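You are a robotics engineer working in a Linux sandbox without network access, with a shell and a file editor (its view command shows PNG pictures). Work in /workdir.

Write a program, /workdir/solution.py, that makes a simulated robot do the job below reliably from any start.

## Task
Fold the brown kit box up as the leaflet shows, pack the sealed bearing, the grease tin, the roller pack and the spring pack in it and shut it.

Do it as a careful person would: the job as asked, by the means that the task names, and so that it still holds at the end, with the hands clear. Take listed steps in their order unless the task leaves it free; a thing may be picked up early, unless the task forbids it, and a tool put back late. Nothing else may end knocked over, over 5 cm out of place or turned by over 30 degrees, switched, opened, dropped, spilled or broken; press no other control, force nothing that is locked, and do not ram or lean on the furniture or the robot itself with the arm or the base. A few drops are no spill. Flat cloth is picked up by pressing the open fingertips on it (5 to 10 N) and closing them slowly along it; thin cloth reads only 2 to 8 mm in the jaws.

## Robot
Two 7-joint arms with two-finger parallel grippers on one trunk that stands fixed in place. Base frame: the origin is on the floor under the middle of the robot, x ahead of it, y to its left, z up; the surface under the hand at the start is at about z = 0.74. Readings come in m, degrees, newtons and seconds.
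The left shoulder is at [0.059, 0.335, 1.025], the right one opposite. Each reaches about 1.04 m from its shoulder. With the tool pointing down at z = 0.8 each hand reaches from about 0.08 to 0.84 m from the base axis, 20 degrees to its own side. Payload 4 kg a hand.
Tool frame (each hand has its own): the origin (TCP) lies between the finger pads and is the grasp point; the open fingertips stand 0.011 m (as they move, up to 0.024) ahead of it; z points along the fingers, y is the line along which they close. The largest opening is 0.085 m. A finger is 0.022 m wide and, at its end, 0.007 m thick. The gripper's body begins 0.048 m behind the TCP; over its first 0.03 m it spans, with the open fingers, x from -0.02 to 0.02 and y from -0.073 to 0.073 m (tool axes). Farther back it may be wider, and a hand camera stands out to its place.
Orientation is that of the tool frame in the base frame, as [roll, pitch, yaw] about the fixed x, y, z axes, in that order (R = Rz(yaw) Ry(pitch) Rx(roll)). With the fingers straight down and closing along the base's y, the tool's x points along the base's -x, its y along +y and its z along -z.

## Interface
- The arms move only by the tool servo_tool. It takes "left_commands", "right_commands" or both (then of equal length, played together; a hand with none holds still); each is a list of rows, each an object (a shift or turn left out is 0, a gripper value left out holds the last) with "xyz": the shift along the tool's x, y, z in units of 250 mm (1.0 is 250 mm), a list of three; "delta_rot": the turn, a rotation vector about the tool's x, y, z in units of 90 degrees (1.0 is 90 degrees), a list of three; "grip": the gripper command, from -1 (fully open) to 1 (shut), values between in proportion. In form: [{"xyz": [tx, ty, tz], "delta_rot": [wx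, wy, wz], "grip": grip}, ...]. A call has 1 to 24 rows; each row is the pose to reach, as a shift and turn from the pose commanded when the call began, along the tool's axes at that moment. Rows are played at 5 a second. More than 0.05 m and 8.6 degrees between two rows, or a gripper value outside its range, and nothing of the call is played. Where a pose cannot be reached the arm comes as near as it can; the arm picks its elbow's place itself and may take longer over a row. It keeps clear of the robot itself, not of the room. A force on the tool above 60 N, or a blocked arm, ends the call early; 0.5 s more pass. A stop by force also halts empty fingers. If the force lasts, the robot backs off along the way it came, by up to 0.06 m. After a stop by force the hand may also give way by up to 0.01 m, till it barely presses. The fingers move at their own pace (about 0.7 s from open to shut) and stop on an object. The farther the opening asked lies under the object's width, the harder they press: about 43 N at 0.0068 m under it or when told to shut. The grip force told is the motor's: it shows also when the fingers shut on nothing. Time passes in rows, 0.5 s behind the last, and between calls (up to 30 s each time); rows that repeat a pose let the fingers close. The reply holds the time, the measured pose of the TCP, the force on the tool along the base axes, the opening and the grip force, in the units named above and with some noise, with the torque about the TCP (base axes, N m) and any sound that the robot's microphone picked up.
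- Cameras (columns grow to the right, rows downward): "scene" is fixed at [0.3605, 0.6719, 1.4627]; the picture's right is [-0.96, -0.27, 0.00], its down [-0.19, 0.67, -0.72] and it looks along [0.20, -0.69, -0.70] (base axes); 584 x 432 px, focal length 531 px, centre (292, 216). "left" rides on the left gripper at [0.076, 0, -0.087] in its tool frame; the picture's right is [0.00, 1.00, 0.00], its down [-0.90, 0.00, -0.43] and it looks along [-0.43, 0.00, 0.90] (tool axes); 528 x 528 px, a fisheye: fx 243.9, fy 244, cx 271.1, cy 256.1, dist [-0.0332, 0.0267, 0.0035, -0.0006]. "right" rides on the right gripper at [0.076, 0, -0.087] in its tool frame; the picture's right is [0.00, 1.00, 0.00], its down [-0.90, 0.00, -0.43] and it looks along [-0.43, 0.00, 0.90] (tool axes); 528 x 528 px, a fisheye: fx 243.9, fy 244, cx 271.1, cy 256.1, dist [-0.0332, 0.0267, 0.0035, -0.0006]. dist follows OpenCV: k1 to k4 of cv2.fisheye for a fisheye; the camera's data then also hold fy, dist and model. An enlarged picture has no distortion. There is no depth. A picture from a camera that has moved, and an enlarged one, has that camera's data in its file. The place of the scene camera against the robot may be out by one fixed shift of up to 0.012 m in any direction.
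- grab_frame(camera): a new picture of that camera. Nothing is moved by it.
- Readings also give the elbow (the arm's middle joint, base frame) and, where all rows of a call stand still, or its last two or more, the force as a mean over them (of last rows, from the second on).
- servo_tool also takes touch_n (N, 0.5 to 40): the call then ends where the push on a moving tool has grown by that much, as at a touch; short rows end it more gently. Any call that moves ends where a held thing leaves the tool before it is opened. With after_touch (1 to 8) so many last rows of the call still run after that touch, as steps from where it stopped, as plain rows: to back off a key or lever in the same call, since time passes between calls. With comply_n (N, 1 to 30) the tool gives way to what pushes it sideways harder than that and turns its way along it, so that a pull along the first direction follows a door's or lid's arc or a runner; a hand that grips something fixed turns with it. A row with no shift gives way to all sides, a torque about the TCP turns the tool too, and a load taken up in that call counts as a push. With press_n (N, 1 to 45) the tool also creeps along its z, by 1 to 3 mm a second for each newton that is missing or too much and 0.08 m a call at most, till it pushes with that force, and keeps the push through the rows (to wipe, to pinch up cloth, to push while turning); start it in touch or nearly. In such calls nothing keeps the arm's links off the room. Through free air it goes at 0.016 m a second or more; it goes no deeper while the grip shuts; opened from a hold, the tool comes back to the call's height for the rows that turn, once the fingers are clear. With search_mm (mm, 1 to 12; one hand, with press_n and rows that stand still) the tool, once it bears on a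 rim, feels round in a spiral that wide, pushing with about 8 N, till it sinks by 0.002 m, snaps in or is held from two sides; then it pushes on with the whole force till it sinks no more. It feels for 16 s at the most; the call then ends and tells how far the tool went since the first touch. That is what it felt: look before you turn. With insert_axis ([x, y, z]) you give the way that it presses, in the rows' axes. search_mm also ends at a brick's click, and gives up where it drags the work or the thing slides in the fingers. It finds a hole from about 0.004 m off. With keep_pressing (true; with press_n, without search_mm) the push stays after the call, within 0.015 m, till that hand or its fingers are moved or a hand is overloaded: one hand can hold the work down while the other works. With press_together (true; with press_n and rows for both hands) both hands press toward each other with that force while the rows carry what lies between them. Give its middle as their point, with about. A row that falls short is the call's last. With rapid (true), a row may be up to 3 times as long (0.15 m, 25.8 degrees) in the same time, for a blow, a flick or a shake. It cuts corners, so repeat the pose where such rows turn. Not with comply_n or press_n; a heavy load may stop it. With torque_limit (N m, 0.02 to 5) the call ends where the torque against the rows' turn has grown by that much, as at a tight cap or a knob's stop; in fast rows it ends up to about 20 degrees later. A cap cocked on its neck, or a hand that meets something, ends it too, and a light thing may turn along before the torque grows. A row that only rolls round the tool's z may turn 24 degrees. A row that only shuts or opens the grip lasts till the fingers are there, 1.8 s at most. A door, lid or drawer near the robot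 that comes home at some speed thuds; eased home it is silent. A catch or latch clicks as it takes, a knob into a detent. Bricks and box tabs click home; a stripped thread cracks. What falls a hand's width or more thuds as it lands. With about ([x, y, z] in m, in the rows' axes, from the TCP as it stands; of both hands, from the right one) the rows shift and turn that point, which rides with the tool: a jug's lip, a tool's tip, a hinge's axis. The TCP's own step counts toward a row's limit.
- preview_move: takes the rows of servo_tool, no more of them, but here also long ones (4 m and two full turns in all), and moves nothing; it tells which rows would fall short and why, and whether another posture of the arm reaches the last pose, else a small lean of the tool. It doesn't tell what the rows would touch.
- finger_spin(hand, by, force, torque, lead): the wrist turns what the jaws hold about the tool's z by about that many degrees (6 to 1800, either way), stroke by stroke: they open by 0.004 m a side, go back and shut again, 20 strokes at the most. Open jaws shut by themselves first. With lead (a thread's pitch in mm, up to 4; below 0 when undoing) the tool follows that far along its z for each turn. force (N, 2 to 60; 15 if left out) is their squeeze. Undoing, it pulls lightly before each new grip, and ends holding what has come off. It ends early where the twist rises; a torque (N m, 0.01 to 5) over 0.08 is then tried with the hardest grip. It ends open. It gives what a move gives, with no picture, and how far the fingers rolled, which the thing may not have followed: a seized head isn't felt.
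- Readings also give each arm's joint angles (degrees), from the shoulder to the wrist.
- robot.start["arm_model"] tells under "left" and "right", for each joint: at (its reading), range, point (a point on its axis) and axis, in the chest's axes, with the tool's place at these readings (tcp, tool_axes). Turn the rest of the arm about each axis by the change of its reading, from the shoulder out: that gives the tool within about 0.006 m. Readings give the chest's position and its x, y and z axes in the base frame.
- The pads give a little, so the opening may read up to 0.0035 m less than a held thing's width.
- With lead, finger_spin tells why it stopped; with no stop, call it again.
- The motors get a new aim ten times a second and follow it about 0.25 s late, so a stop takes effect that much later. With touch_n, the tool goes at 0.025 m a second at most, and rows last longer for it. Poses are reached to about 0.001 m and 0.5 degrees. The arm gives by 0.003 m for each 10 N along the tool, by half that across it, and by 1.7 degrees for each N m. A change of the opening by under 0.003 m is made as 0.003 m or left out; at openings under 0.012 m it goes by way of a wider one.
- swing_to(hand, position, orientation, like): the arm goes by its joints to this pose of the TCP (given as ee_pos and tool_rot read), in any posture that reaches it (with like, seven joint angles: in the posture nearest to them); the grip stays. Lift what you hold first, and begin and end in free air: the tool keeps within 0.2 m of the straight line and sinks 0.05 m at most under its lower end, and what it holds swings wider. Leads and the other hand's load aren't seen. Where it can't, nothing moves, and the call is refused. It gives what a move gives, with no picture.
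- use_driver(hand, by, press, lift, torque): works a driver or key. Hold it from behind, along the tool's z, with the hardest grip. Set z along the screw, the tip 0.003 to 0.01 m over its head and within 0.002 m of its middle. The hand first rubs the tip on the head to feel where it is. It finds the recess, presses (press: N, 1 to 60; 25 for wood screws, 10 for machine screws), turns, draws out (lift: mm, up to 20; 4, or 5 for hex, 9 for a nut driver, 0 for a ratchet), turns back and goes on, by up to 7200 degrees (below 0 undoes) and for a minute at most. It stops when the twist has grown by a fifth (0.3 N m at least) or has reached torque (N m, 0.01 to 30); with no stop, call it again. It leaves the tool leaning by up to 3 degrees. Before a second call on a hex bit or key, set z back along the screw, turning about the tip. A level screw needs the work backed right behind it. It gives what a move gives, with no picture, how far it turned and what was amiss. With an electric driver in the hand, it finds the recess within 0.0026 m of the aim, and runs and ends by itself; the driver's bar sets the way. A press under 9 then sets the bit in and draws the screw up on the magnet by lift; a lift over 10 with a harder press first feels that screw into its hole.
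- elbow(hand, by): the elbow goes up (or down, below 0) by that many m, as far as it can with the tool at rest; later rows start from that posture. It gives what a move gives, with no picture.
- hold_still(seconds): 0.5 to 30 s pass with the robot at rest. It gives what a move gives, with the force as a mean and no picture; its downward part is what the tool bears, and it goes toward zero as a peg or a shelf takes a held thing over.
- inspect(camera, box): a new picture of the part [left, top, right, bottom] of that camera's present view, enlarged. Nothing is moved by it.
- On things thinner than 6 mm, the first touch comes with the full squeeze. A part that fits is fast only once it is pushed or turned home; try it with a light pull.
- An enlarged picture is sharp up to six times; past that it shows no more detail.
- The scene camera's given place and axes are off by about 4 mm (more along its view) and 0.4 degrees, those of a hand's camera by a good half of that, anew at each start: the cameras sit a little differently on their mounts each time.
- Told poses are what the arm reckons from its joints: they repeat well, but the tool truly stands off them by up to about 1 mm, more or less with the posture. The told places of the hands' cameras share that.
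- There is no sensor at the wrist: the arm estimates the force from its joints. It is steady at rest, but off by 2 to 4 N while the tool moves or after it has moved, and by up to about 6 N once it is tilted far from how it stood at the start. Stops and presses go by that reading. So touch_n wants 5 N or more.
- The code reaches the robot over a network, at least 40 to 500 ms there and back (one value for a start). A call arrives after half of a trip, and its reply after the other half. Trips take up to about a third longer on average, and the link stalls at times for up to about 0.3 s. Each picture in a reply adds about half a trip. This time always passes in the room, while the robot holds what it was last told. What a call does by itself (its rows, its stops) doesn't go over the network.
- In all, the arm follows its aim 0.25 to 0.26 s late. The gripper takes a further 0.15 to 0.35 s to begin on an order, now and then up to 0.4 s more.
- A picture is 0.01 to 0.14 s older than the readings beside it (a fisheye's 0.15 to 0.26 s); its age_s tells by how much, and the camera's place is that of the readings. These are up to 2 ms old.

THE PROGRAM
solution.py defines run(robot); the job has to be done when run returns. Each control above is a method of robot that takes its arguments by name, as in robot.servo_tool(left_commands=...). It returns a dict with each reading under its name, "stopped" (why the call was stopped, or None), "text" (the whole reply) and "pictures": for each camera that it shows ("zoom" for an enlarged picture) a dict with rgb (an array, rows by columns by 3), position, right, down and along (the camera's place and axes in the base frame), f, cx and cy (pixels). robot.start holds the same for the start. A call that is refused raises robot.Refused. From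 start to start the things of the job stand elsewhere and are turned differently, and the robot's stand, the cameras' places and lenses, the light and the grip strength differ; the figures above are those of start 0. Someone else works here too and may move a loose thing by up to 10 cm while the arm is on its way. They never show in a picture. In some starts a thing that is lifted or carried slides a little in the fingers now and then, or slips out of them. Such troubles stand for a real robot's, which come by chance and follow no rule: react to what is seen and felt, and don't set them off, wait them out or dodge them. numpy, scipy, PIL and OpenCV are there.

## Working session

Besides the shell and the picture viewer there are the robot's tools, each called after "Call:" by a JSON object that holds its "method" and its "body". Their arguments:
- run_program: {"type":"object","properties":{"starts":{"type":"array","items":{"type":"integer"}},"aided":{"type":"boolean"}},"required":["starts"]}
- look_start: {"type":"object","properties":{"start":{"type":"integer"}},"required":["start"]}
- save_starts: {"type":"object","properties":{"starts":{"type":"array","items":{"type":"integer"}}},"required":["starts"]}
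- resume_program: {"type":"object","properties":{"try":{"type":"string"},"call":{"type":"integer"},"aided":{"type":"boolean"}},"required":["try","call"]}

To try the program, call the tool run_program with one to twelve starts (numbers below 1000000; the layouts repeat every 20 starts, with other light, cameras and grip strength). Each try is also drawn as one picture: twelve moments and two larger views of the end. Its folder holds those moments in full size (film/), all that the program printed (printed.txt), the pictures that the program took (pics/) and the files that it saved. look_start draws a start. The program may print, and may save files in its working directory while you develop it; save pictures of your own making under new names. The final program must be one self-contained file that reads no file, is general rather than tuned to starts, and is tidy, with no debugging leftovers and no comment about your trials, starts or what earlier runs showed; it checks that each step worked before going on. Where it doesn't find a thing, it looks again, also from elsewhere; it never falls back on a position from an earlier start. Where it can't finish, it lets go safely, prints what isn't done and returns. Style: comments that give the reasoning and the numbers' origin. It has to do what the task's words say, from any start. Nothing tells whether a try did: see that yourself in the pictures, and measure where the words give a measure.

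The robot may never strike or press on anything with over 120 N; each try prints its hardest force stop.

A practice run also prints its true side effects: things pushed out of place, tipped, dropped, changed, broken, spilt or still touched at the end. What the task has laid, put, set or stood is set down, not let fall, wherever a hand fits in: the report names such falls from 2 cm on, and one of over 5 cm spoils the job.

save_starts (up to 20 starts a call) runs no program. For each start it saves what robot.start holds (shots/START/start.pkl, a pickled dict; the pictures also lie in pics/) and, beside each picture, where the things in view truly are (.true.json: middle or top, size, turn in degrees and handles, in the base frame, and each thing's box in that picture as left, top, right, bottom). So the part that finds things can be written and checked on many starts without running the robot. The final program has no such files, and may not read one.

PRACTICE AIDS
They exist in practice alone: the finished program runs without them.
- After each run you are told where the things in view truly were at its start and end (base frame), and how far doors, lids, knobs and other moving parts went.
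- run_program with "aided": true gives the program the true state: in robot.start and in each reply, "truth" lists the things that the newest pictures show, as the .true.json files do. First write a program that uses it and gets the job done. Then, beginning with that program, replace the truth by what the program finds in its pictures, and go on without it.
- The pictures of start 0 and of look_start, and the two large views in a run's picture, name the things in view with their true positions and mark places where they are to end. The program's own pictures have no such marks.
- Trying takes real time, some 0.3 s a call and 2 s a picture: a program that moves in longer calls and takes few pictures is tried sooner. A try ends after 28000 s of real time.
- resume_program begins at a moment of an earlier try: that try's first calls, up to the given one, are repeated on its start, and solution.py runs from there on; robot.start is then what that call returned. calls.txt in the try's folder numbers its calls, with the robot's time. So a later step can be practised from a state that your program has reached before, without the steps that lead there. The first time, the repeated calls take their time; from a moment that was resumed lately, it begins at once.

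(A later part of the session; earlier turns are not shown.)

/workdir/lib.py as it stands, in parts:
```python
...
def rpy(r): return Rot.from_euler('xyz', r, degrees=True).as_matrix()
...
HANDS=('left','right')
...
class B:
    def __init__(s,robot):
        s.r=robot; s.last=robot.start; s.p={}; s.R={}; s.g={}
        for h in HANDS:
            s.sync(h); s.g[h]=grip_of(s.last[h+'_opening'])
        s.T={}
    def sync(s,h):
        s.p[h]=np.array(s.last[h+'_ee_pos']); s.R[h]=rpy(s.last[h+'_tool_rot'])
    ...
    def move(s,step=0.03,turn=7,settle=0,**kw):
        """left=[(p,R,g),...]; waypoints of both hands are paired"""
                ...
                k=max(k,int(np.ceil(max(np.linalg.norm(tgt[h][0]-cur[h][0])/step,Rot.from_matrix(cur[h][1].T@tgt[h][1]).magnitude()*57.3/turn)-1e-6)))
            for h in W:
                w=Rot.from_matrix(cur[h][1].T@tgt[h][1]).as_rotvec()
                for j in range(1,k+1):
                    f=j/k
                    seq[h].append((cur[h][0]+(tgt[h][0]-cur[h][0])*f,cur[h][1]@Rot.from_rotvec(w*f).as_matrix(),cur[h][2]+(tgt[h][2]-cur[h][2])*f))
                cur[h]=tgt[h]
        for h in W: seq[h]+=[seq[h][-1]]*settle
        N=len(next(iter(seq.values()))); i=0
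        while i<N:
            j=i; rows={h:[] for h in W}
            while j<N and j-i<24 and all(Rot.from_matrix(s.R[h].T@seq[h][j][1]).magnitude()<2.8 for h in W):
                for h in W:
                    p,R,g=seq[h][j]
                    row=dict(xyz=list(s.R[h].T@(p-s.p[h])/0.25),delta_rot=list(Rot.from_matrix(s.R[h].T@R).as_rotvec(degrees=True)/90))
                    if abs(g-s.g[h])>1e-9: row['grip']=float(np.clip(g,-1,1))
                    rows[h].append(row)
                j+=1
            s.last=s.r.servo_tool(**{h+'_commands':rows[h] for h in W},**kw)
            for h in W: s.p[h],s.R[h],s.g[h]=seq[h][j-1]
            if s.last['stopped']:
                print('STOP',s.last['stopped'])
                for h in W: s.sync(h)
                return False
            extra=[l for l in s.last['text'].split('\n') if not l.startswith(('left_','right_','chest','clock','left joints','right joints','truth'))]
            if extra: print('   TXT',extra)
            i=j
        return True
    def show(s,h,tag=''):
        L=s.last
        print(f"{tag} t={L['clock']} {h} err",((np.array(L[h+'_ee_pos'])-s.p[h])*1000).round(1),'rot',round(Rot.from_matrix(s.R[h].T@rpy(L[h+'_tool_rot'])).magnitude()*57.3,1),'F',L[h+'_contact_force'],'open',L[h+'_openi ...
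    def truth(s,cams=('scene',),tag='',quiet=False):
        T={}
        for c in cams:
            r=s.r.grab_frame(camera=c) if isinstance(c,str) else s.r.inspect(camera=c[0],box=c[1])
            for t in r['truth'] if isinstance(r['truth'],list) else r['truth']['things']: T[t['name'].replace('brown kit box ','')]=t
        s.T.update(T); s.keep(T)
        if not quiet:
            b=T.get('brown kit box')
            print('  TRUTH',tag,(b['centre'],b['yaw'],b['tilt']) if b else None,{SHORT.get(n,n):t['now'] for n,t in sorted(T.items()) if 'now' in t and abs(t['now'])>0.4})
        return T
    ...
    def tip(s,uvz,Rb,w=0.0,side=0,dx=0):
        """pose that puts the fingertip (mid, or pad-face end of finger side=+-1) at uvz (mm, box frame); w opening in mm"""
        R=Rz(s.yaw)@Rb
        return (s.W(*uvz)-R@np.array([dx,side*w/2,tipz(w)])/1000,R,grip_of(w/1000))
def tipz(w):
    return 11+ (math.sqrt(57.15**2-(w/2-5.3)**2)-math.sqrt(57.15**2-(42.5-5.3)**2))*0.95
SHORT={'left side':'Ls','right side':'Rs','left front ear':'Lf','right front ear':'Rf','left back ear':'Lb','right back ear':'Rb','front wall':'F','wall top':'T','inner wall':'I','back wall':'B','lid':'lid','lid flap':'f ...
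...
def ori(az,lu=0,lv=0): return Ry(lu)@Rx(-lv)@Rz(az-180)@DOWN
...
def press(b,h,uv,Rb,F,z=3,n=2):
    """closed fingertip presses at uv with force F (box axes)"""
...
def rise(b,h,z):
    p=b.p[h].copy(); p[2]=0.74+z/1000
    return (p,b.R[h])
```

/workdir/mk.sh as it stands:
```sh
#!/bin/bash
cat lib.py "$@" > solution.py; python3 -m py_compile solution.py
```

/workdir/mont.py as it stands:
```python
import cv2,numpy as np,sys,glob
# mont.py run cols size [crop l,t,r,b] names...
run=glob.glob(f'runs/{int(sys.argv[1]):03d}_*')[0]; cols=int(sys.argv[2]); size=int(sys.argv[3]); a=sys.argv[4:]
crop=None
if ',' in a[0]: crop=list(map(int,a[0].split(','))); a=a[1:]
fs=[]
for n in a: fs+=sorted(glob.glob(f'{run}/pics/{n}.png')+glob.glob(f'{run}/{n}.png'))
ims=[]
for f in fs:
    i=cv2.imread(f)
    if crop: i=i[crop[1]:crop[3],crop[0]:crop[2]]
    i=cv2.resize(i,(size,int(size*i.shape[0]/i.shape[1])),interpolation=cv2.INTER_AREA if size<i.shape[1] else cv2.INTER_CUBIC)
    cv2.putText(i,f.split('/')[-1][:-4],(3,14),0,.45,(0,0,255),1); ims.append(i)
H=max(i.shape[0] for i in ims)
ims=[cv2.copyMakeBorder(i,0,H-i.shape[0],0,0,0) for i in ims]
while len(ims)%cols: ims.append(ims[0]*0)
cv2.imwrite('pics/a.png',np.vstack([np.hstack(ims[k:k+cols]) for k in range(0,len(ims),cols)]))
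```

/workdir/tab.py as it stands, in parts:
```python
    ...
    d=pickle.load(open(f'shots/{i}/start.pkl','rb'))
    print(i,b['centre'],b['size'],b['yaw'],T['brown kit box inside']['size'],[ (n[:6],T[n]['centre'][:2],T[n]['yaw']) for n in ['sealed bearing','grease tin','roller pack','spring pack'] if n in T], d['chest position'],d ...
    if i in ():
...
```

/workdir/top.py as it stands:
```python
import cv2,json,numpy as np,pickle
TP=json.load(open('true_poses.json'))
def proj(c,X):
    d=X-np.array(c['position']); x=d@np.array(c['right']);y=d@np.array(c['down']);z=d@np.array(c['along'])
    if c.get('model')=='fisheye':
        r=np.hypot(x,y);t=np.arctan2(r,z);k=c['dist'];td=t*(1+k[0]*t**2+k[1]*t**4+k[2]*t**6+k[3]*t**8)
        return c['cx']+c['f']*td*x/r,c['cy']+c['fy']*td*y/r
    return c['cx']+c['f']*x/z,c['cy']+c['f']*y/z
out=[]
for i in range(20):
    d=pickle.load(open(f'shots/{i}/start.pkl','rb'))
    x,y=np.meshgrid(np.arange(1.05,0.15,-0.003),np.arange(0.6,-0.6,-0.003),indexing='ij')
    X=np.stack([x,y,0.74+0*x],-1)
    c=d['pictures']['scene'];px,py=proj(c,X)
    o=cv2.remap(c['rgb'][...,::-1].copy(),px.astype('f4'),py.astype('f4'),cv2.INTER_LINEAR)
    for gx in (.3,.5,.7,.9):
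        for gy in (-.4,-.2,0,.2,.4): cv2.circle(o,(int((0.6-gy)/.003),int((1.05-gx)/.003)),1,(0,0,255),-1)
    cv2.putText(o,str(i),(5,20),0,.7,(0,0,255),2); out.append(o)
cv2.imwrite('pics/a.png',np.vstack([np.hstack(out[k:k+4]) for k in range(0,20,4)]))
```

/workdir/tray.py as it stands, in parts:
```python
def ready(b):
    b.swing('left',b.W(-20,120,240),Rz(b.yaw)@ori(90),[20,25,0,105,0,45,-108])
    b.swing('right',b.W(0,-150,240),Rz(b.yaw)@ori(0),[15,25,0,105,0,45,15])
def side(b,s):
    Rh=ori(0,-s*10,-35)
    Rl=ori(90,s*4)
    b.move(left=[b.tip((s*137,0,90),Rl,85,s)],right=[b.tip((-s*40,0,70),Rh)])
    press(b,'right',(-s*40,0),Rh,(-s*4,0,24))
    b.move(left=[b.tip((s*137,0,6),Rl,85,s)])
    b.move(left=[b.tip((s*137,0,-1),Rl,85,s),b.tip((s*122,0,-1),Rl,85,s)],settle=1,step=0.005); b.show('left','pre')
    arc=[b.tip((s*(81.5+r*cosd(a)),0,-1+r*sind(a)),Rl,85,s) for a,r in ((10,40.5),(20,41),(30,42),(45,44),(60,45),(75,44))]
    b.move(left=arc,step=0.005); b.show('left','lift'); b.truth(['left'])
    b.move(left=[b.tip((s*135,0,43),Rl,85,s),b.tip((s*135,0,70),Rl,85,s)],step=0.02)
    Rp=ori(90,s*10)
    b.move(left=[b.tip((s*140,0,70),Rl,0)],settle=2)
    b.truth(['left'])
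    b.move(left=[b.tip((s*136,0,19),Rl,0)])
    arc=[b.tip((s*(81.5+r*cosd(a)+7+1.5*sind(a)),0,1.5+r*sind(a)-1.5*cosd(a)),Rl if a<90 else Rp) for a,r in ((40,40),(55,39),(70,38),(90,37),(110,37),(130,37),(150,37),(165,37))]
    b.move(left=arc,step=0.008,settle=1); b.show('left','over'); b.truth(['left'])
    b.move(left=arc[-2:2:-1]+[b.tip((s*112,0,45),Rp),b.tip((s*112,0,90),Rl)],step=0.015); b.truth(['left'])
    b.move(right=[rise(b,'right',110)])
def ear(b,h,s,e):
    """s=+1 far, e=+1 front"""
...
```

Call:
{"method": "run_program", "body": {"starts": [4], "aided": true}}

```text
start 4: the program ran to its end; ended at 83 s after 43 calls; force stops 1, the hardest at 65 N; side effects: none; picture: runs/009_start4/film.png
truly, at the start (base frame, m): brown kit box middle [0.534, 0.189, 0.741], turned 180.0 degrees; sealed bearing middle [0.307, 0.395, 0.749], turned 117.0 degrees; brown kit box inside top [0.534, 0.188, 0.743], turned 180.0 degrees; grease tin middle [0.489, 0.473, 0.75], turned 3.0 degrees; roller pack middle [0.32, -0.149, 0.751], turned -150.0 degrees; spring pack middle [0.554, -0.24, 0.751], turned -163.0 degrees; brown kit box inner wall middle [0.535, 0.356, 0.741], turned to 0.0 degrees (shut 90.0, open 0.0); brown kit box right lid wing middle [0.437, -0.031, 0.741], turned to 0.0 degrees (shut 90.0, open 0.0); brown kit box wall top middle [0.535, 0.329, 0.741], turned to -0.0 degrees (shut 90.0, open 0.0); brown kit box right front ear middle [0.429, 0.302, 0.741], turned to -0.0 degrees (shut 90.0, open 0.0); brown kit box right back ear middle [0.428, 0.079, 0.741], turned to 0.0 degrees (shut 90.0, open 0.0); brown kit box front wall middle [0.535, 0.301, 0.741], turned to -0.0 degrees (shut 90.0, open 0.0); brown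 kit box lid middle [0.533, -0.028, 0.741], turned to 0.0 degrees (shut 90.0, open 0.0); brown kit box back wall middle [0.534, 0.078, 0.741], turned to -0.0 degrees (shut 90.0, open 0.0); brown kit box left front ear middle [0.641, 0.301, 0.741], turned to -0.0 degrees (shut 90.0, open 0.0); brown kit box lid flap middle [0.533, -0.129, 0.741], turned to 0.0 degrees (shut 90.0, open 0.0)
truly, at the end (base frame, m): brown kit box middle [0.626, 0.166, 0.742], turned 177.0 degrees; sealed bearing middle [0.307, 0.395, 0.749], turned 117.0 degrees; brown kit box inside top [0.625, 0.165, 0.743], turned 177.0 degrees; grease tin middle [0.489, 0.473, 0.75], turned 3.0 degrees; roller pack middle [0.32, -0.149, 0.751], turned -150.0 degrees; spring pack middle [0.554, -0.24, 0.751], turned -163.0 degrees; brown kit box left side middle [0.732, 0.161, 0.742], turned to 0.9 degrees (shut 90.0, open 0.0); brown kit box left front ear middle [0.738, 0.273, 0.742], turned to 0.1 degrees (shut 90.0, open 0.0); brown kit box left back ear middle [0.725, 0.05, 0.742], turned to 0.2 degrees (shut 90.0, open 0.0); brown kit box front wall middle [0.632, 0.278, 0.742], turned to -0.0 degrees (shut 90.0, open 0.0); brown kit box back wall middle [0.619, 0.055, 0.742], turned to -0.1 degrees (shut 90.0, open 0.0); box leaflet middle [0.853, 0.016, 0.873], turned -90.0 degrees; brown kit box wall top middle [0.633, 0.305, 0.742], turned to -0.0 degrees (shut 90.0, open 0.0); brown kit box right side middle [0.539, 0.171, 0.766], turned to 76.7 degrees (shut 90.0, open 0.0); brown kit box inner wall middle [0.635, 0.333, 0.742], turned to -0.0 degrees (shut 90.0, open 0.0); brown kit box right front ear middle [0.539, 0.283, 0.764], turned to -11.8 degrees (shut 90.0, open 0.0)
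truly, parts that move: brown kit box inner wall turns from 90 (shut) to 0 (open) degrees: 0 at the start, 0 to 0 on the way, -0 at the end; brown kit box right lid wing turns from 90 (shut) to 0 (open) degrees: 0 at the start, 0 to 0 on the way, 0 at the end; brown kit box wall top turns from 90 (shut) to 0 (open) degrees: -0 at the start, -0 to -0 on the way, -0 at the end; brown kit box right front ear turns from 90 (shut) to 0 (open) degrees: -0 at the start, -27.2 to -0 on the way, -11.8 at the end; brown kit box right back ear turns from 90 (shut) to 0 (open) degrees: 0 at the start, -27.1 to 0.1 on the way, -11.8 at the end; brown kit box front wall turns from 90 (shut) to 0 (open) degrees: -0 at the start, -0 to 0.4 on the way, -0 at the end; brown kit box lid turns from 90 (shut) to 0 (open) degrees: 0 at the start, -0.1 to 0.1 on the way, 0.1 at the end; brown kit box back wall turns from 90 (shut) to 0 (open) degrees: -0 at the start, -0.1 to 0.2 on the way, -0.1 at the end
7.0}
  TRUTH  ([0.535, 0.19, 0.741], 180.0, 0) {'Rb': -11.9, 'Rf': -11.9, 'Rs': 75.5}
  TRUTH  ([0.535, 0.19, 0.741], 180.0, 0) {'Rb': -11.9, 'Rf': -11.9, 'Rs': 75.5}
STOP stopped in row 6 (right hand): the arm was blocked (hand on the other arm); the commanded pose is now the measured one
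STOP stopped in row 7 (left hand): the arm was blocked (hand on the other arm); the commanded pose is now the measured one
STOP stopped in row 20 (right hand): the arm was blocked (hand on the other arm); the commanded pose is now the measured one
   TXT ['stops so far: 3']
   TXT ['stops so far: 3']
press t=53.9 right err [ 0.   3.9 16.1] rot 1.7 F [-5.2, -5.0, 19.8] open 0.0 q [ 25  57 -20  91 -54   7  20]
STOP stopped in row 5 (left hand): the force on the tool passed its limit at 65 N (the readings are from after the stop) (hand on the other arm); the commanded pose is now the measured one
STOP stopped in row 24 (left hand): the arm was blocked (hand on the other arm); the commanded pose is now the measured one
pre t=61.5 left err [0. 0. 0.] rot 0.0 F [0.7, 1.8, 0.3] open 0.0724 q [ 18  51   3  84  -2  53 -97]
   TXT ['stops so far: 5, the hardest at 65 N']
   TXT ['stops so far: 5, the hardest at 65 N']
lift t=68.0 left err [-12.5  -2.1  -9.3] rot 1.7 F [-16.2, -0.8, -10.7] open 0.0724 q [  18   49    5   82   -4   53 -100]
  TRUTH  ([0.625, 0.172, 0.746], 176.0, 2) {'Ls': 0.8, 'Rb': -11.8, 'Rf': -11.8, 'Rs': 83.9}
STOP stopped in row 7 (left hand): the arm was blocked (hand on the other arm); the commanded pose is now the measured one
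STOP stopped in row 5 (right hand): the arm was blocked (hand on the other arm); the commanded pose is now the measured one
  TRUTH  ([0.626, 0.166, 0.742], 177.0, 0) {'Ls': 0.9, 'Rb': -11.8, 'Rs': 76.7}
STOP stopped in row 3 (left hand): the arm was blocked (hand on the other arm); the commanded pose is now the measured one
   TXT ['stops so far: 8, the hardest at 65 N']
over t=78.6 left err [-13.8   2.3   3.2] rot 2.9 F [1.1, 0.6, 1.7] open 0.0143 q [ 18  70  16  37 -17  86 -96]
  TRUTH  ([0.626, 0.166, 0.742], 177.0, 0) {'Ls': 0.9, 'Rs': 76.7}
   TXT ['left hand out of reach, approached as far as the arm can: row 5 (row 5: joint 4 at its end (1 is at the shoulder); short by 0.013 m and 0.0 degrees)', 'stops so far: 8, the hardest at 65 N']
  TRUTH  ([0.626, 0.166, 0.742], 177.0, 0) {'Ls': 0.9, 'Rs': 76.7}
   TXT ['stops so far: 8, the hardest at 65 N']
  TRUTH  ([0.626, 0.166, 0.742], 177.0, 0) {'Ls': 0.9, 'Rf': -11.8, 'Rs': 76.7}
```

```bash
cd /workdir; head -14 runs/009_start4/printed.txt; ls runs/009_start4/film; python3 mont.py 9 3 500 'film/0[2-7]*'
```

```text
  TRUTH  ([0.534, 0.189, 0.741], 180.0, 0) {}
swing t=4.3 left err [0.4 0.  0.4] rot 0.3 F [0.7, 0.9, -0.7] open 0.0851 q [  5  23   3  90  -2  67 -91]
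swing t=13.3 right err [ 0.2 -0.2  0.5] rot 0.3 F [0.8, 0.8, 1.7] open 0.0851 q [ 48  44  24  55 -17  84 -28]
press t=21.6 right err [ 6.3  2.3 17.1] rot 1.6 F [1.4, -3.9, 19.9] open 0.0 q [ 30  66   1  59 -47  52  -4]
pre t=24.7 left err [-8.2 -0.9  0.4] rot 1.1 F [-9.8, 0.0, 3.4] open 0.0856 q [  22   40    1  116    1   21 -111]
lift t=28.3 left err [-4.2 -0.9  3.8] rot 1.1 F [-7.1, 0.9, 10.0] open 0.0856 q [  20   36    1  109    0   32 -109]
  TRUTH  ([0.535, 0.19, 0.741], 180.0, 0) {'Rs': 70.6}
  TRUTH  ([0.535, 0.19, 0.741], 180.0, 0) {'Rs': 33.1}
over t=37.3 left err [-2.9  0.2  8.7] rot 0.2 F [-8.6, 1.6, 19.8] open 0.0 q [  24   35    4  118    2   18 -112]
  TRUTH  ([0.535, 0.19, 0.741], 180.0, 0) {'Rb': -27.1, 'Rf': -27.2, 'Rs': 147.0}
  TRUTH  ([0.535, 0.19, 0.741], 180.0, 0) {'Rb': -11.9, 'Rf': -11.9, 'Rs': 75.5}
  TRUTH  ([0.535, 0.19, 0.741], 180.0, 0) {'Rb': -11.9, 'Rf': -11.9, 'Rs': 75.5}
STOP stopped in row 6 (right hand): the arm was blocked (hand on the other arm); the commanded pose is now the measured one
STOP stopped in row 7 (left hand): the arm was blocked (hand on the other arm); the commanded pose is now the measured one
00_0s.png
01_0s.png
02_19s.png
03_25s.png
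04_30s.png
05_37s.png
06_51s.png
07_62s.png
08_67s.png
09_74s.png
10_83s.png
11_83s.png
```

View /workdir/pics/a.png

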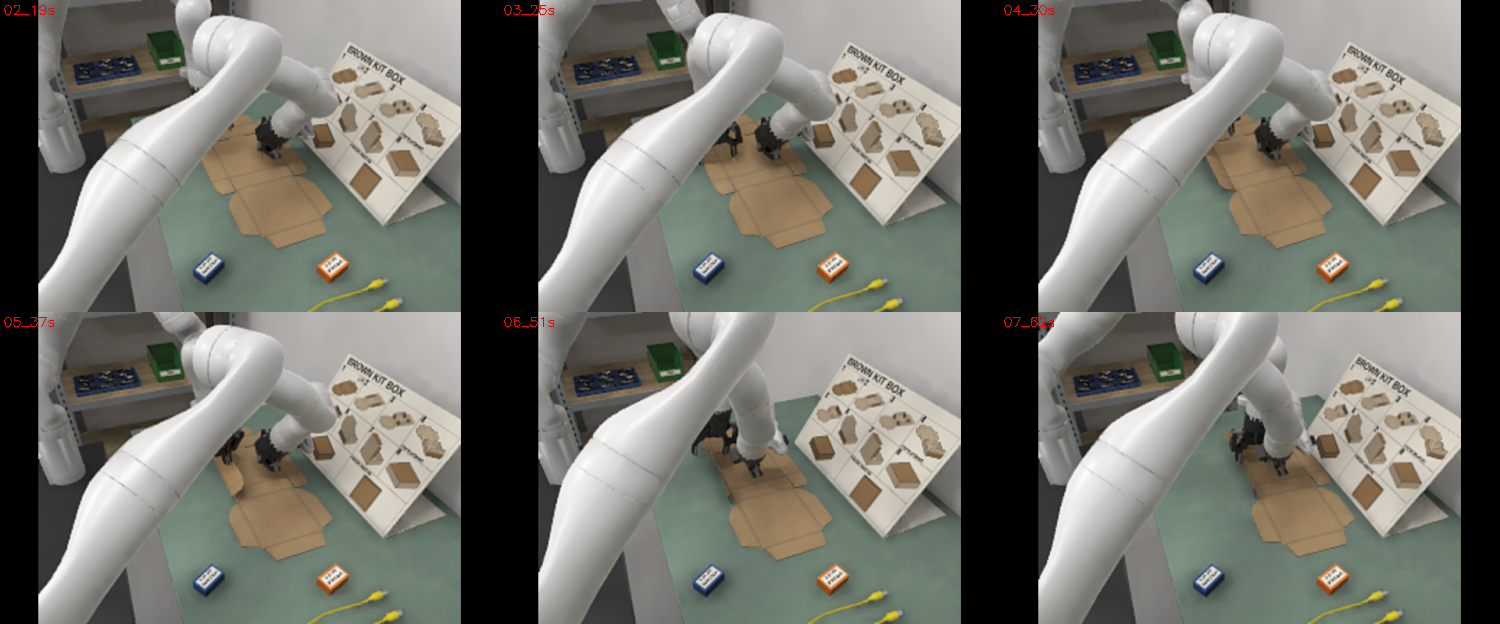

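```bash
cd /workdir
cat >> lib.py <<'E'
def hand_spheres(w):
    t=tipz(w); S=[]
    for s in (1,-1):
        y=w/2
        S+=[(x,s*(y+3.5),t-z,7) for x in(-5,5) for z in (5,16,28)]
        S+=[(0,s*(y+11),t-42,15),(0,s*(y*.75+24),t-62,16),(0,s*(y*.35+42),-65,17),(0,s*42,-85,18)]
    S+=[(0,0,-80,34),(0,0,-105,39),(0,0,-135,40)]+[(0,0,z,42) for z in (-165,-195,-225,-255,-285)]+[(0,0,-309,52)]
    S+=[(82,0,-100,27),(55,0,-122,18),(-48,0,-122,26)]+[(56,y,-165,26) for y in (-26,0,26)]
    return np.array(S,float)/1000
def world_spheres(p,R,g):
    S=hand_spheres((1-g)*42.5); return S[:,:3]@R.T+p,S[:,3]
def gap(a,c):
    A,ra=world_spheres(*a);C,rc=world_spheres(*c)
    return (np.linalg.norm(A[:,None]-C[None],axis=2)-ra[:,None]-rc[None]).min()
E
cat > hm.py <<'E'
from lib import *
import pickle
from top import proj
out=[]
for i,h in ((10,'left'),(14,'left'),(3,'right'),(13,'right'),(19,'left'),(8,'left')):
    d=pickle.load(open(f'shots/{i}/start.pkl','rb'));c=d['pictures']['scene']
    A,r=world_spheres(np.array(d[h+'_ee_pos']),rpy(d[h+'_tool_rot']),-1)
    k=2.2;im=cv2.resize(np.clip((c['rgb'][...,::-1]/255.)**.6*255,0,255).astype('u1'),None,fx=k,fy=k,interpolation=cv2.INTER_CUBIC)
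    x,y=proj(c,A);z=(A-c['position'])@c['along']
    for a in zip(x,y,r*c['f']/z): cv2.circle(im,(int(a[0]*k),int(a[1]*k)),int(a[2]*k),(0,0,255),1)
    im=cv2.copyMakeBorder(im,500,500,500,500,0);cx,cy=int(x.mean()*k)+500,int(y.mean()*k)+440
    out.append(im[cy-230:cy+230,cx-210:cx+210])
cv2.imwrite('pics/a.png',np.vstack([np.hstack(out[:3]),np.hstack(out[3:])]))
E
sed -i 's/^out=\[\]/if __name__!="__main__": raise_=0\nout=[]/' top.py; python3 - <<'E'
s=open('/workdir/top.py').read()
open('/workdir/top.py','w').write(s[:s.index('if __name__')])
E
python3 hm.py
```

```text
(no output)
```

View /workdir/pics/a.png

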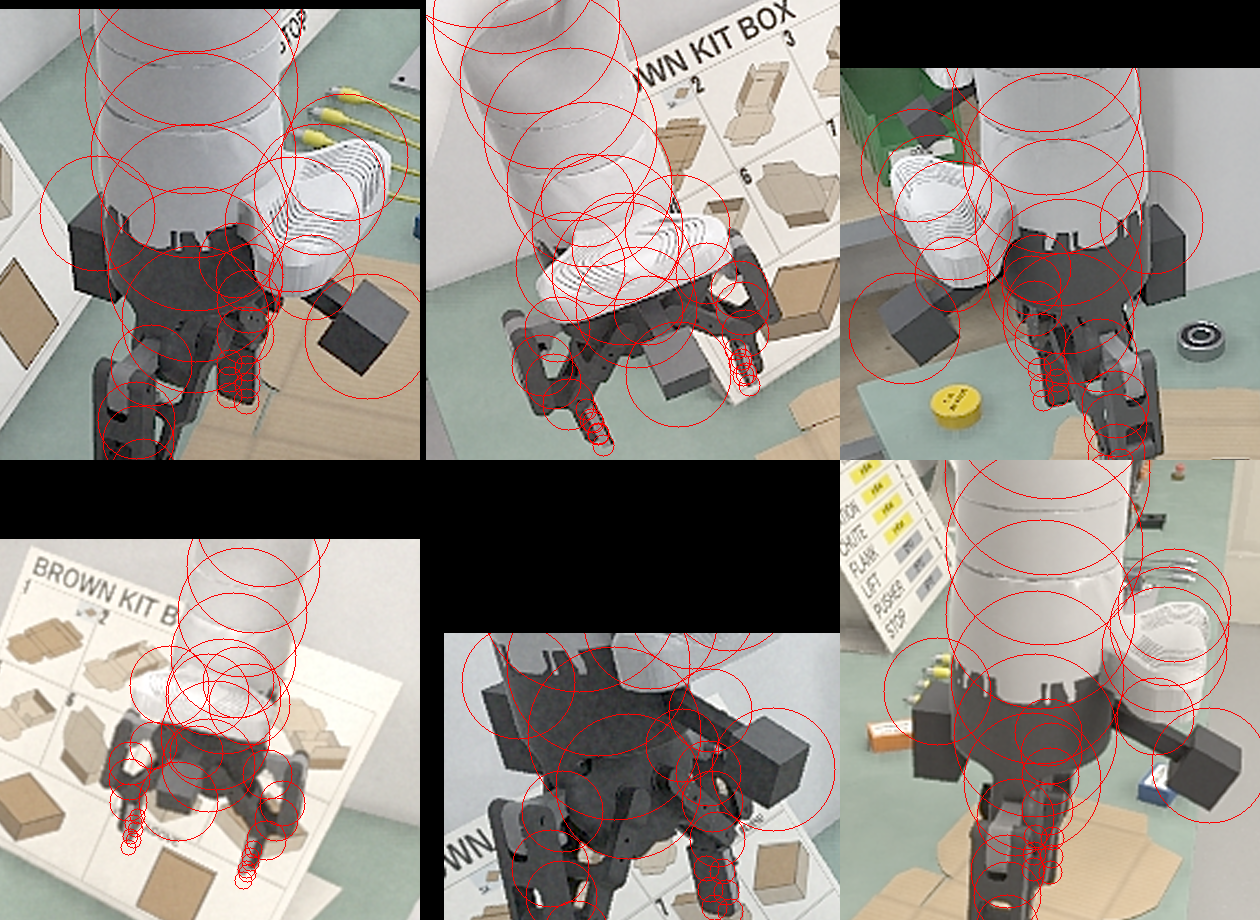

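```bash
cd /workdir; python3 - <<'E'
s=open('lib.py').read()
s=s.replace("(-48,0,-122,26)]+[(56,y,-165,26)","(-42,0,-112,26)]+[(56,y,-157,25)").replace("(0,s*42,-85,18)]","(0,s*(46+y*.35),-80,15)]")
s=s.replace("""        N=len(next(iter(seq.values()))); i=0
""","""        N=len(next(iter(seq.values()))); i=0
        G=min(gap(*[seq[h][k] if h in W else (s.p[h],s.R[h],s.g[h]) for h in HANDS]) for k in range(N))
        if G<0.012:
            import traceback; print('  GAP %.0f'%(G*1000),[f'{f.name}:{f.lineno}' for f in traceback.extract_stack()[-3:-1]])
            if G<-0.004 and not hasattr(s.r,'dry'): raise SystemExit('gap')
""")
s=s.replace("""                for h in W: s.sync(h)
                return False""","""                for h in W: s.sync(h)
                if 'touch_n' not in kw: raise RuntimeError('stopped')
                return False""").replace("raise SystemExit('gap')","raise RuntimeError('gap')")
s=s.replace("""        print(f"{tag} t=""","""        if hasattr(s.r,'dry'): return
        print(f"{tag} t=""").replace("        if not quiet:","        if not quiet and not hasattr(s.r,'dry'):")
open('lib.py','w').write(s)
E
cat > dry.py <<'E'
"""Offline stand-in for the robot: kinematics only."""
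import numpy as np, pickle, json, sys, importlib.util, traceback
from scipy.spatial.transform import Rotation as Rot
from lib import world_spheres, gap
def rv(a,t):
    K=np.array([[0,-a[2],a[1]],[a[2],0,-a[0]],[-a[1],a[0],0]]); return np.eye(3)+np.sin(t)*K+(1-np.cos(t))*K@K
class Arm:
    def __init__(s,m,chest):
        s.q0=np.radians(m['at']);s.P=np.array(m['point'])+chest;s.A=np.array(m['axis']);s.A/=np.linalg.norm(s.A,axis=1)[:,None]
        s.t=np.array(m['tcp'])+chest;s.R=Rot.from_matrix(np.array(m['tool_axes']).T).as_matrix();s.lim=np.radians(m['range']);s.q=s.q0.copy()
    def fk(s,q):
        R=np.eye(3);t=np.zeros(3);P=[];A=[]
        for i in range(7):
            p=R@s.P[i]+t;a=R@s.A[i];P.append(p);A.append(a);Q=rv(a,q[i]-s.q0[i]);R=Q@R;t=Q@(t-p)+p
        return R@s.t+t,R@s.R,np.array(P),np.array(A)
    def ik(s,p,R,q=None,n=12,null=0.03):
        q=s.q.copy() if q is None else q.copy()
        for it in range(n):
            t,Rc,P,A=s.fk(q);e=np.r_[p-t,0.3*Rot.from_matrix(R@Rc.T).as_rotvec()]
            J=np.r_[np.cross(A,t-P).T,0.3*A.T];Ji=J.T@np.linalg.inv(J@J.T+1e-4*np.eye(6))
            g=-np.clip(q-(s.lim[:,1]-.35),0,9)*5+np.clip(s.lim[:,0]+.35-q,0,9)*5;g[2]-=q[2]
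            d=Ji@e+(np.eye(7)-Ji@J)@g*null*(it<n-3);d*=min(1,.4/np.abs(d).max());q=np.clip(q+d,s.lim[:,0],s.lim[:,1])
            if it>2 and np.abs(e).max()<2e-4: break
        return q,np.abs(e).max()
class Dry:
    dry=True
    class Refused(Exception): pass
    def __init__(s,i):
        s.i=i;s.start=pickle.load(open(f'shots/{i}/start.pkl','rb'));S=s.start
        s.arm={h:Arm(S['arm_model'][h],np.array(S['chest position'])) for h in('left','right')}
        s.pose={h:[np.array(S[h+'_ee_pos']),Rot.from_euler('xyz',S[h+'_tool_rot'],degrees=True).as_matrix(),-1] for h in s.arm}
        x,y,a=json.load(open('true_poses.json'))[i]
        s.truth=[dict(name='brown kit box',centre=[x,y,.741],yaw=a+180,tilt=0)];s.t=0;s.issues={};s.c=np.array([x,y,.74]);s.a=np.radians(a);s.calls=0
    def reply(s):
        r=dict(stopped=None,text='',clock=round(s.t,1),truth=s.truth,pictures={});s.calls+=1
        for h,(p,R,g) in s.pose.items():
            r.update({h+'_ee_pos':list(p),h+'_tool_rot':list(Rot.from_matrix(R).as_euler('xyz',degrees=True)),h+'_contact_force':[0,0,0],h+'_moment':[0,0,0],h+'_opening':(1-g)*.0425,h+'_joint angles':list(np.degrees(s.arm[h].q)),h+'_grip_force':0})
        return r
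    def note(s,kind,val):
        st=[f for f in traceback.extract_stack() if f.filename.endswith('solution.py') and f.name not in('move','run','swing','press','play')]
        k=(kind,f'{st[0].name}:{st[0].lineno}' if st else 'run');s.issues[k]=max(s.issues.get(k,-1e9),round(val))
    def check(s,h,err):
        q=s.arm[h].q;l=s.arm[h].lim
        if err>.002: s.note(h[0]+' unreached',err*1000)
        m=np.degrees(np.minimum(q-l[:,0],l[:,1]-q))
        if m.min()<6: s.note(h[0]+f' limit j{m.argmin()+1}',6-m.min())
        A,r=world_spheres(*s.pose[h]);u=(A[:,0]-s.c[0])*np.cos(s.a)+(A[:,1]-s.c[1])*np.sin(s.a)
        over=(u+r-(.18+.35*(A[:,2]-.74)))[A[:,2]<1.05]
        if len(over) and over.max()>0: s.note(h[0]+' leaflet',over.max()*1000)
        low=(.745+r-A[:,2])[r>.01].max()
        if low>0: s.note(h[0]+' bench',low*1000)
        L=[]
        for k in s.arm:
            P=s.arm[k].fk(s.arm[k].q)[2];L.append(np.vstack([np.linspace(P[1],P[3],8),np.linspace(P[3],P[5],8),np.linspace(P[5],P[6],4)]))
        d=np.linalg.norm(L[0][:,None]-L[1][None],axis=2).min()
        if d<.12: s.note('links',(.12-d)*1000)
    def servo_tool(s,**kw):
        base={h:list(s.pose[h]) for h in s.arm};prev={h:list(s.pose[h]) for h in s.arm}
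        n=len(kw.get('left_commands') or kw['right_commands']);assert n<=24
        for i in range(n):
            for h in s.arm:
                if h+'_commands' not in kw: continue
                row=kw[h+'_commands'][i];p,R,_=base[h]
                new=[p+R@np.array(row.get('xyz',[0,0,0]))*.25,R@Rot.from_rotvec(np.array(row.get('delta_rot',[0,0,0]))*90,degrees=True).as_matrix(),row.get('grip',s.pose[h][2])]
                assert np.linalg.norm(new[0]-s.pose[h][0])<=.05 and np.degrees(Rot.from_matrix(s.pose[h][1].T@new[1]).magnitude())<=8.6
                s.pose[h]=new;q,e=s.arm[h].ik(new[0],new[1]);j=np.degrees(np.abs(q-s.arm[h].q)).max();s.arm[h].q=q
                if j>25: s.note(h[0]+' jump',j)
                if i%2==0 or i==n-1: s.check(h,e)
        s.t+=n*.2+.7;return s.reply()
    def swing_to(s,hand,position,orientation,like=None):
        R=Rot.from_euler('xyz',orientation,degrees=True).as_matrix();a=s.arm[hand]
        a.q,e=a.ik(np.array(position),R,np.radians(like) if like else None,60);s.pose[hand][:2]=np.array(position),R;s.check(hand,e);s.t+=5;return s.reply()
    def grab_frame(s,**k): return s.reply()
    inspect=hold_still=elbow=grab_frame
if __name__=='__main__':
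    sp=importlib.util.spec_from_file_location('solution','/workdir/solution.py');m=importlib.util.module_from_spec(sp);sp.loader.exec_module(m)
    for i in map(int,sys.argv[1:]):
        r=Dry(i);m.run(r);print(i,'t',round(r.t),'calls',r.calls,'; '.join(f'{k[0]}@{k[1]}={v}' for k,v in r.issues.items()))
E
python3 - <<'E'
s=open('/workdir/tray.py').read()
s=s.replace("""    b.move(left=[b.tip((s*137,0,90),Rl,85,s)],right=[b.tip((-s*40,0,70),Rh)])
""","""    b.move(left=[b.tip((s*137,120,120),Rl,85,s)],right=[b.tip((-s*40,-70,110),Rh)],step=0.045)
    b.move(left=[b.tip((s*137,0,60),Rl,85,s)],right=[b.tip((-s*40,0,50),Rh)],step=0.045)
""").replace("(130,37),(150,37),(165,37))","(125,37),(142,37))").replace("arc[-2:2:-1]","arc[-2:2:-1]").replace("""    b.move(right=[rise(b,'right',110)])
""","""    b.move(left=[b.tip((s*112,120,120),Rl)],right=[b.tip((-s*40,-70,110),Rh)],step=0.045)
""")
s+='''
def ears(b,e):
    h,o=('left','right') if e>0 else ('right','left')
    Rh=ori(0,0,-e*10)
    b.move(**{h:[b.tip((-80,e*140,130),ori(90*e),50)],o:[b.tip((0,-e*140,130),Rh)]},step=0.045)
    press(b,o,(0,-e*112),Rh,(0,0,15),n=1)
    for s in (-1,1): ear(b,h,s,e)
    b.move(**{h:[b.tip((0,e*140,130),ori(90*e),50)],o:[b.tip((0,-e*140,130),Rh)]},step=0.045)
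'''
open('/workdir/tray.py','w').write(s)
E
cat > e1.py <<'E'
def run(robot):
    b=B(robot); b.truth()
    ready(b)
    side(b,-1); side(b,1)
    ears(b,1); ears(b,-1)
    b.truth(['left','right'])
E
./mk.sh tray.py e1.py; python3 dry.py 4 13 16 17 18 2>&1 | sort | uniq | cut -c1-400
```

```text
   TXT ['']
13 t 125 calls 81 r bench@side:147=16; r jump@ears:173=27; r limit j7@ears:175=2
16 t 125 calls 81 r bench@side:147=16
17 t 125 calls 81 r bench@side:147=16; l unreached@side:146=163; l limit j4@side:146=6; l unreached@side:148=170; l limit j4@side:148=6; l unreached@side:149=145; l limit j4@side:149=6; l unreached@side:151=51; l limit j4@side:151=6; l unreached@side:152=88; l limit j4@side:152=6; l unreached@side:154=106; l limit j4@side:154=6; l unreached@side:156=99; l limit j4@side:156=6; l unreached@side:158=
18 t 125 calls 81 r bench@side:147=16; r limit j4@side:145=4; r limit j4@side:146=2; r limit j4@side:160=4; r limit j4@ears:173=0; r jump@ears:173=35; r limit j5@ears:173=1
4 t 125 calls 81 r bench@side:147=16
```

```bash
cd /workdir; sed -i "s/l.startswith(('left_','right_',/l.startswith(('stops so','left_','right_',/; s/split('\\\\n') if not/split('\\\\n') if l and not/" lib.py
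sed -i "s/if low>0: s.note/if low>0 and not any(f.name=='press' for f in traceback.extract_stack()): s.note/" dry.py
./mk.sh tray.py e1.py; python3 dry.py 0 1 2 10 14 15 2>&1 | sort | uniq | cut -c1-250
```

```text
0 t 125 calls 81 
1 t 125 calls 81 l jump@side:145=37; l unreached@side:145=41; l limit j4@side:145=6; l unreached@side:146=131; l limit j4@side:146=6; l unreached@side:148=132; l limit j4@side:148=6; l unreached@side:149=81; l limit j4@side:149=6; l unreached@side:15
10 t 125 calls 81 
14 t 125 calls 81 l unreached@side:154=150; l limit j4@side:154=6; l unreached@side:156=139; l limit j4@side:156=6; l unreached@side:158=76; l limit j4@side:158=6; l limit j4@side:159=6; l unreached@side:159=119; l unreached@side:160=15; l limit j4@s
15 t 125 calls 81 l unreached@side:154=129; l limit j4@side:154=6; l unreached@side:156=109; l limit j4@side:156=6; l unreached@side:158=48; l limit j4@side:158=6; l unreached@side:159=108; l limit j4@side:159=6
2 t 125 calls 81 
```

Call:
{"method": "run_program", "body": {"starts": [10], "aided": true}}

```text
start 10: the program ran to its end; ended at 140 s after 81 calls; force stops 0; side effects: none; picture: runs/010_start10/film.png
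truly, at the start (base frame, m): brown kit box middle [0.488, 0.03, 0.741], turned -170.0 degrees; sealed bearing middle [0.623, 0.344, 0.749], turned -6.0 degrees; brown kit box inside top [0.489, 0.029, 0.743], turned -170.0 degrees; grease tin middle [0.513, 0.323, 0.75], turned -162.0 degrees; roller pack middle [0.538, -0.351, 0.751], turned 155.0 degrees; spring pack middle [0.738, -0.27, 0.751], turned -7.0 degrees; brown kit box inner wall middle [0.459, 0.194, 0.741], turned to 0.0 degrees (shut 90.0, open 0.0); brown kit box wall top middle [0.464, 0.167, 0.741], turned to -0.0 degrees (shut 90.0, open 0.0); brown kit box front wall middle [0.469, 0.14, 0.741], turned to -0.0 degrees (shut 90.0, open 0.0); brown kit box left front ear middle [0.573, 0.16, 0.741], turned to -0.0 degrees (shut 90.0, open 0.0); brown kit box right front ear middle [0.364, 0.122, 0.741], turned to -0.0 degrees (shut 90.0, open 0.0); brown kit box right back ear middle [0.404, -0.097, 0.741], turned to 0.0 degrees (shut 90.0, open 0.0); brown kit box right lid wing middle [0.433, -0.204, 0.741], turned to 0.0 degrees (shut 90.0, open 0.0); brown kit box back wall middle [0.508, -0.079, 0.741], turned to -0.0 degrees (shut 90.0, open 0.0); brown kit box lid middle [0.527, -0.183, 0.741], turned to 0.0 degrees (shut 90.0, open 0.0); brown kit box left side middle [0.593, 0.049, 0.741], turned to 0.0 degrees (shut 90.0, open 0.0)
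truly, at the end (base frame, m): brown kit box middle [0.483, 0.024, 0.742], turned -168.0 degrees; sealed bearing middle [0.623, 0.344, 0.749], turned -6.0 degrees; brown kit box inside top [0.483, 0.022, 0.743], turned -168.0 degrees; grease tin middle [0.513, 0.323, 0.75], turned -162.0 degrees; roller pack middle [0.538, -0.351, 0.751], turned 155.0 degrees; spring pack middle [0.738, -0.27, 0.751], turned -7.0 degrees; brown kit box wall top middle [0.454, 0.16, 0.742], turned to 0.8 degrees (shut 90.0, open 0.0); brown kit box back wall middle [0.505, -0.085, 0.742], turned to -0.2 degrees (shut 90.0, open 0.0); brown kit box inner wall middle [0.449, 0.187, 0.742], turned to -0.0 degrees (shut 90.0, open 0.0); brown kit box front wall middle [0.46, 0.133, 0.742], turned to 0.0 degrees (shut 90.0, open 0.0); brown kit box right back ear middle [0.417, -0.103, 0.765], turned to 1.3 degrees (shut 90.0, open 0.0); brown kit box right front ear middle [0.372, 0.116, 0.764], turned to 1.2 degrees (shut 90.0, open 0.0); brown kit box lid middle [0.526, -0.189, 0.741], turned to 0.1 degrees (shut 90.0, open 0.0); brown kit box left back ear middle [0.607, -0.064, 0.749], turned to 0.1 degrees (shut 90.0, open 0.0); brown kit box left front ear middle [0.562, 0.155, 0.749], turned to -0.0 degrees (shut 90.0, open 0.0); brown kit box left lid wing middle [0.621, -0.173, 0.742], turned to 0.1 degrees (shut 90.0, open 0.0)
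truly, parts that move: brown kit box inner wall turns from 90 (shut) to 0 (open) degrees: 0 at the start, 0 to 0 on the way, -0 at the end; brown kit box wall top turns from 90 (shut) to 0 (open) degrees: -0 at the start, -0 to 0.8 on the way, 0.8 at the end; brown kit box front wall turns from 90 (shut) to 0 (open) degrees: -0 at the start, -0.1 to 0.1 on the way, 0 at the end; brown kit box left front ear turns from 90 (shut) to 0 (open) degrees: -0 at the start, -0.1 to -0 on the way, -0 at the end; brown kit box right front ear turns from 90 (shut) to 0 (open) degrees: -0 at the start, -1.5 to 1.4 on the way, 1.2 at the end; brown kit box right back ear turns from 90 (shut) to 0 (open) degrees: 0 at the start, -0.4 to 1.4 on the way, 1.3 at the end; brown kit box right lid wing turns from 90 (shut) to 0 (open) degrees: 0 at the start, 0 to 0.1 on the way, 0.1 at the end; brown kit box back wall turns from 90 (shut) to 0 (open) degrees: -0 at the start, -0.2 to 0.1 on the way, -0.2 at the end
```

```bash
cd /workdir; head -c 2600 runs/010_start10/printed.txt; wc runs/010_start10/printed.txt; python3 mont.py 10 3 500 'film/0[3-8]*'
```

```text
0 0 0 runs/010_start10/printed.txt
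```

View /workdir/pics/a.png

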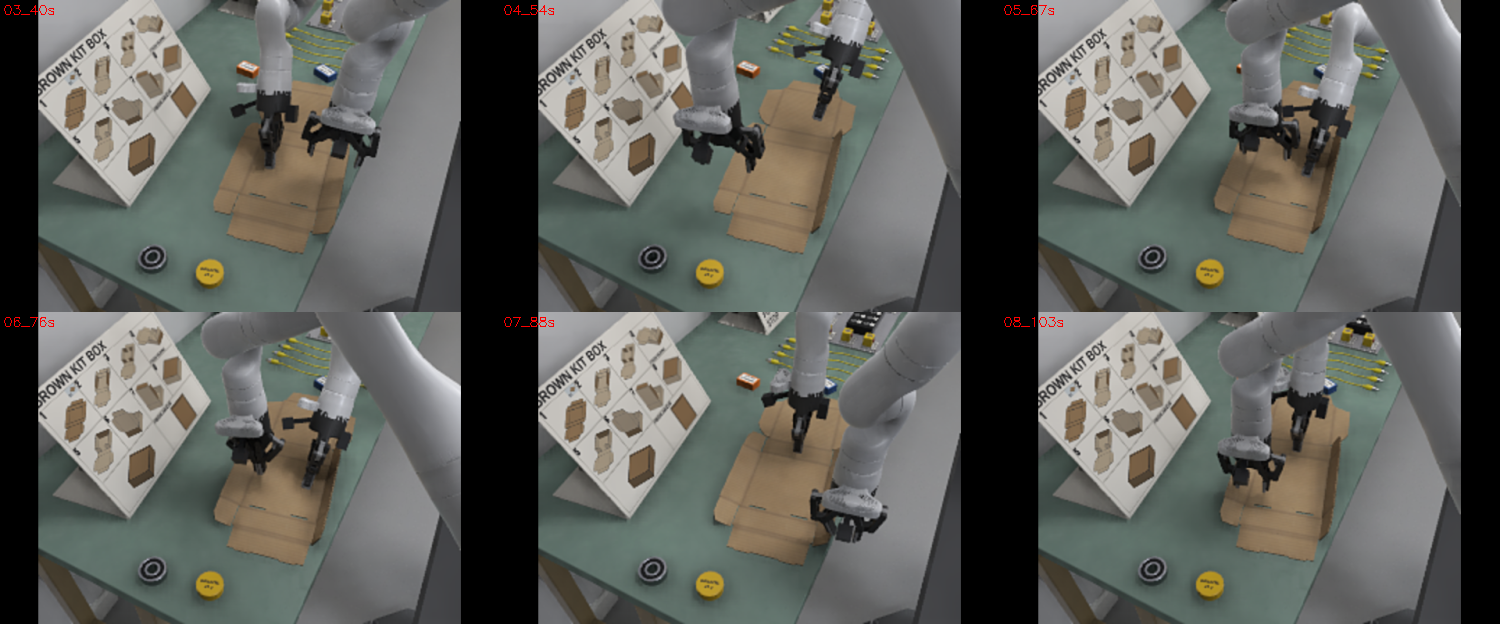

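```bash
cd /workdir; sed -i "s/hasattr(s.r,'dry')/(type(s.r).__name__=='Dry')/g" lib.py
python3 - <<'E'
s=open('/workdir/lib.py').read()
s=s.replace("""(b['centre'],b['yaw'],b['tilt']) if b else None,{SHORT.get(n,n):t['now'] for n,t in sorted(T.items()) if 'now' in t and abs(t['now'])>0.4})""","""(b['centre'][:2],round(s.yaw,1),b['tilt']) if b else None,' '.join(f"{SHORT.get(n,n)}={t['now']:.0f}" for n,t in sorted(T.items()) if 'now' in t and abs(t['now'])>1.5))""")
s=s.replace(""",'open',L[h+'_opening'],'q',np.round(L[h+'_joint angles']).astype(int))""",""",'w',round(L[h+'_opening']*1000,1),*(['q',np.round(L[h+'_joint angles']).astype(int)] if tag in('swing','q') else []))""")
s=s.replace("'  TRUTH'","'  T'")
open('/workdir/lib.py','w').write(s)
E
cat > e1.py <<'E'
def run(robot):
    b=B(robot); b.truth()
    ready(b)
    side(b,-1); side(b,1)
    ears(b,1)
    b.truth(['left','right'])
E
./mk.sh tray.py e1.py
```

```text
(no output)
```

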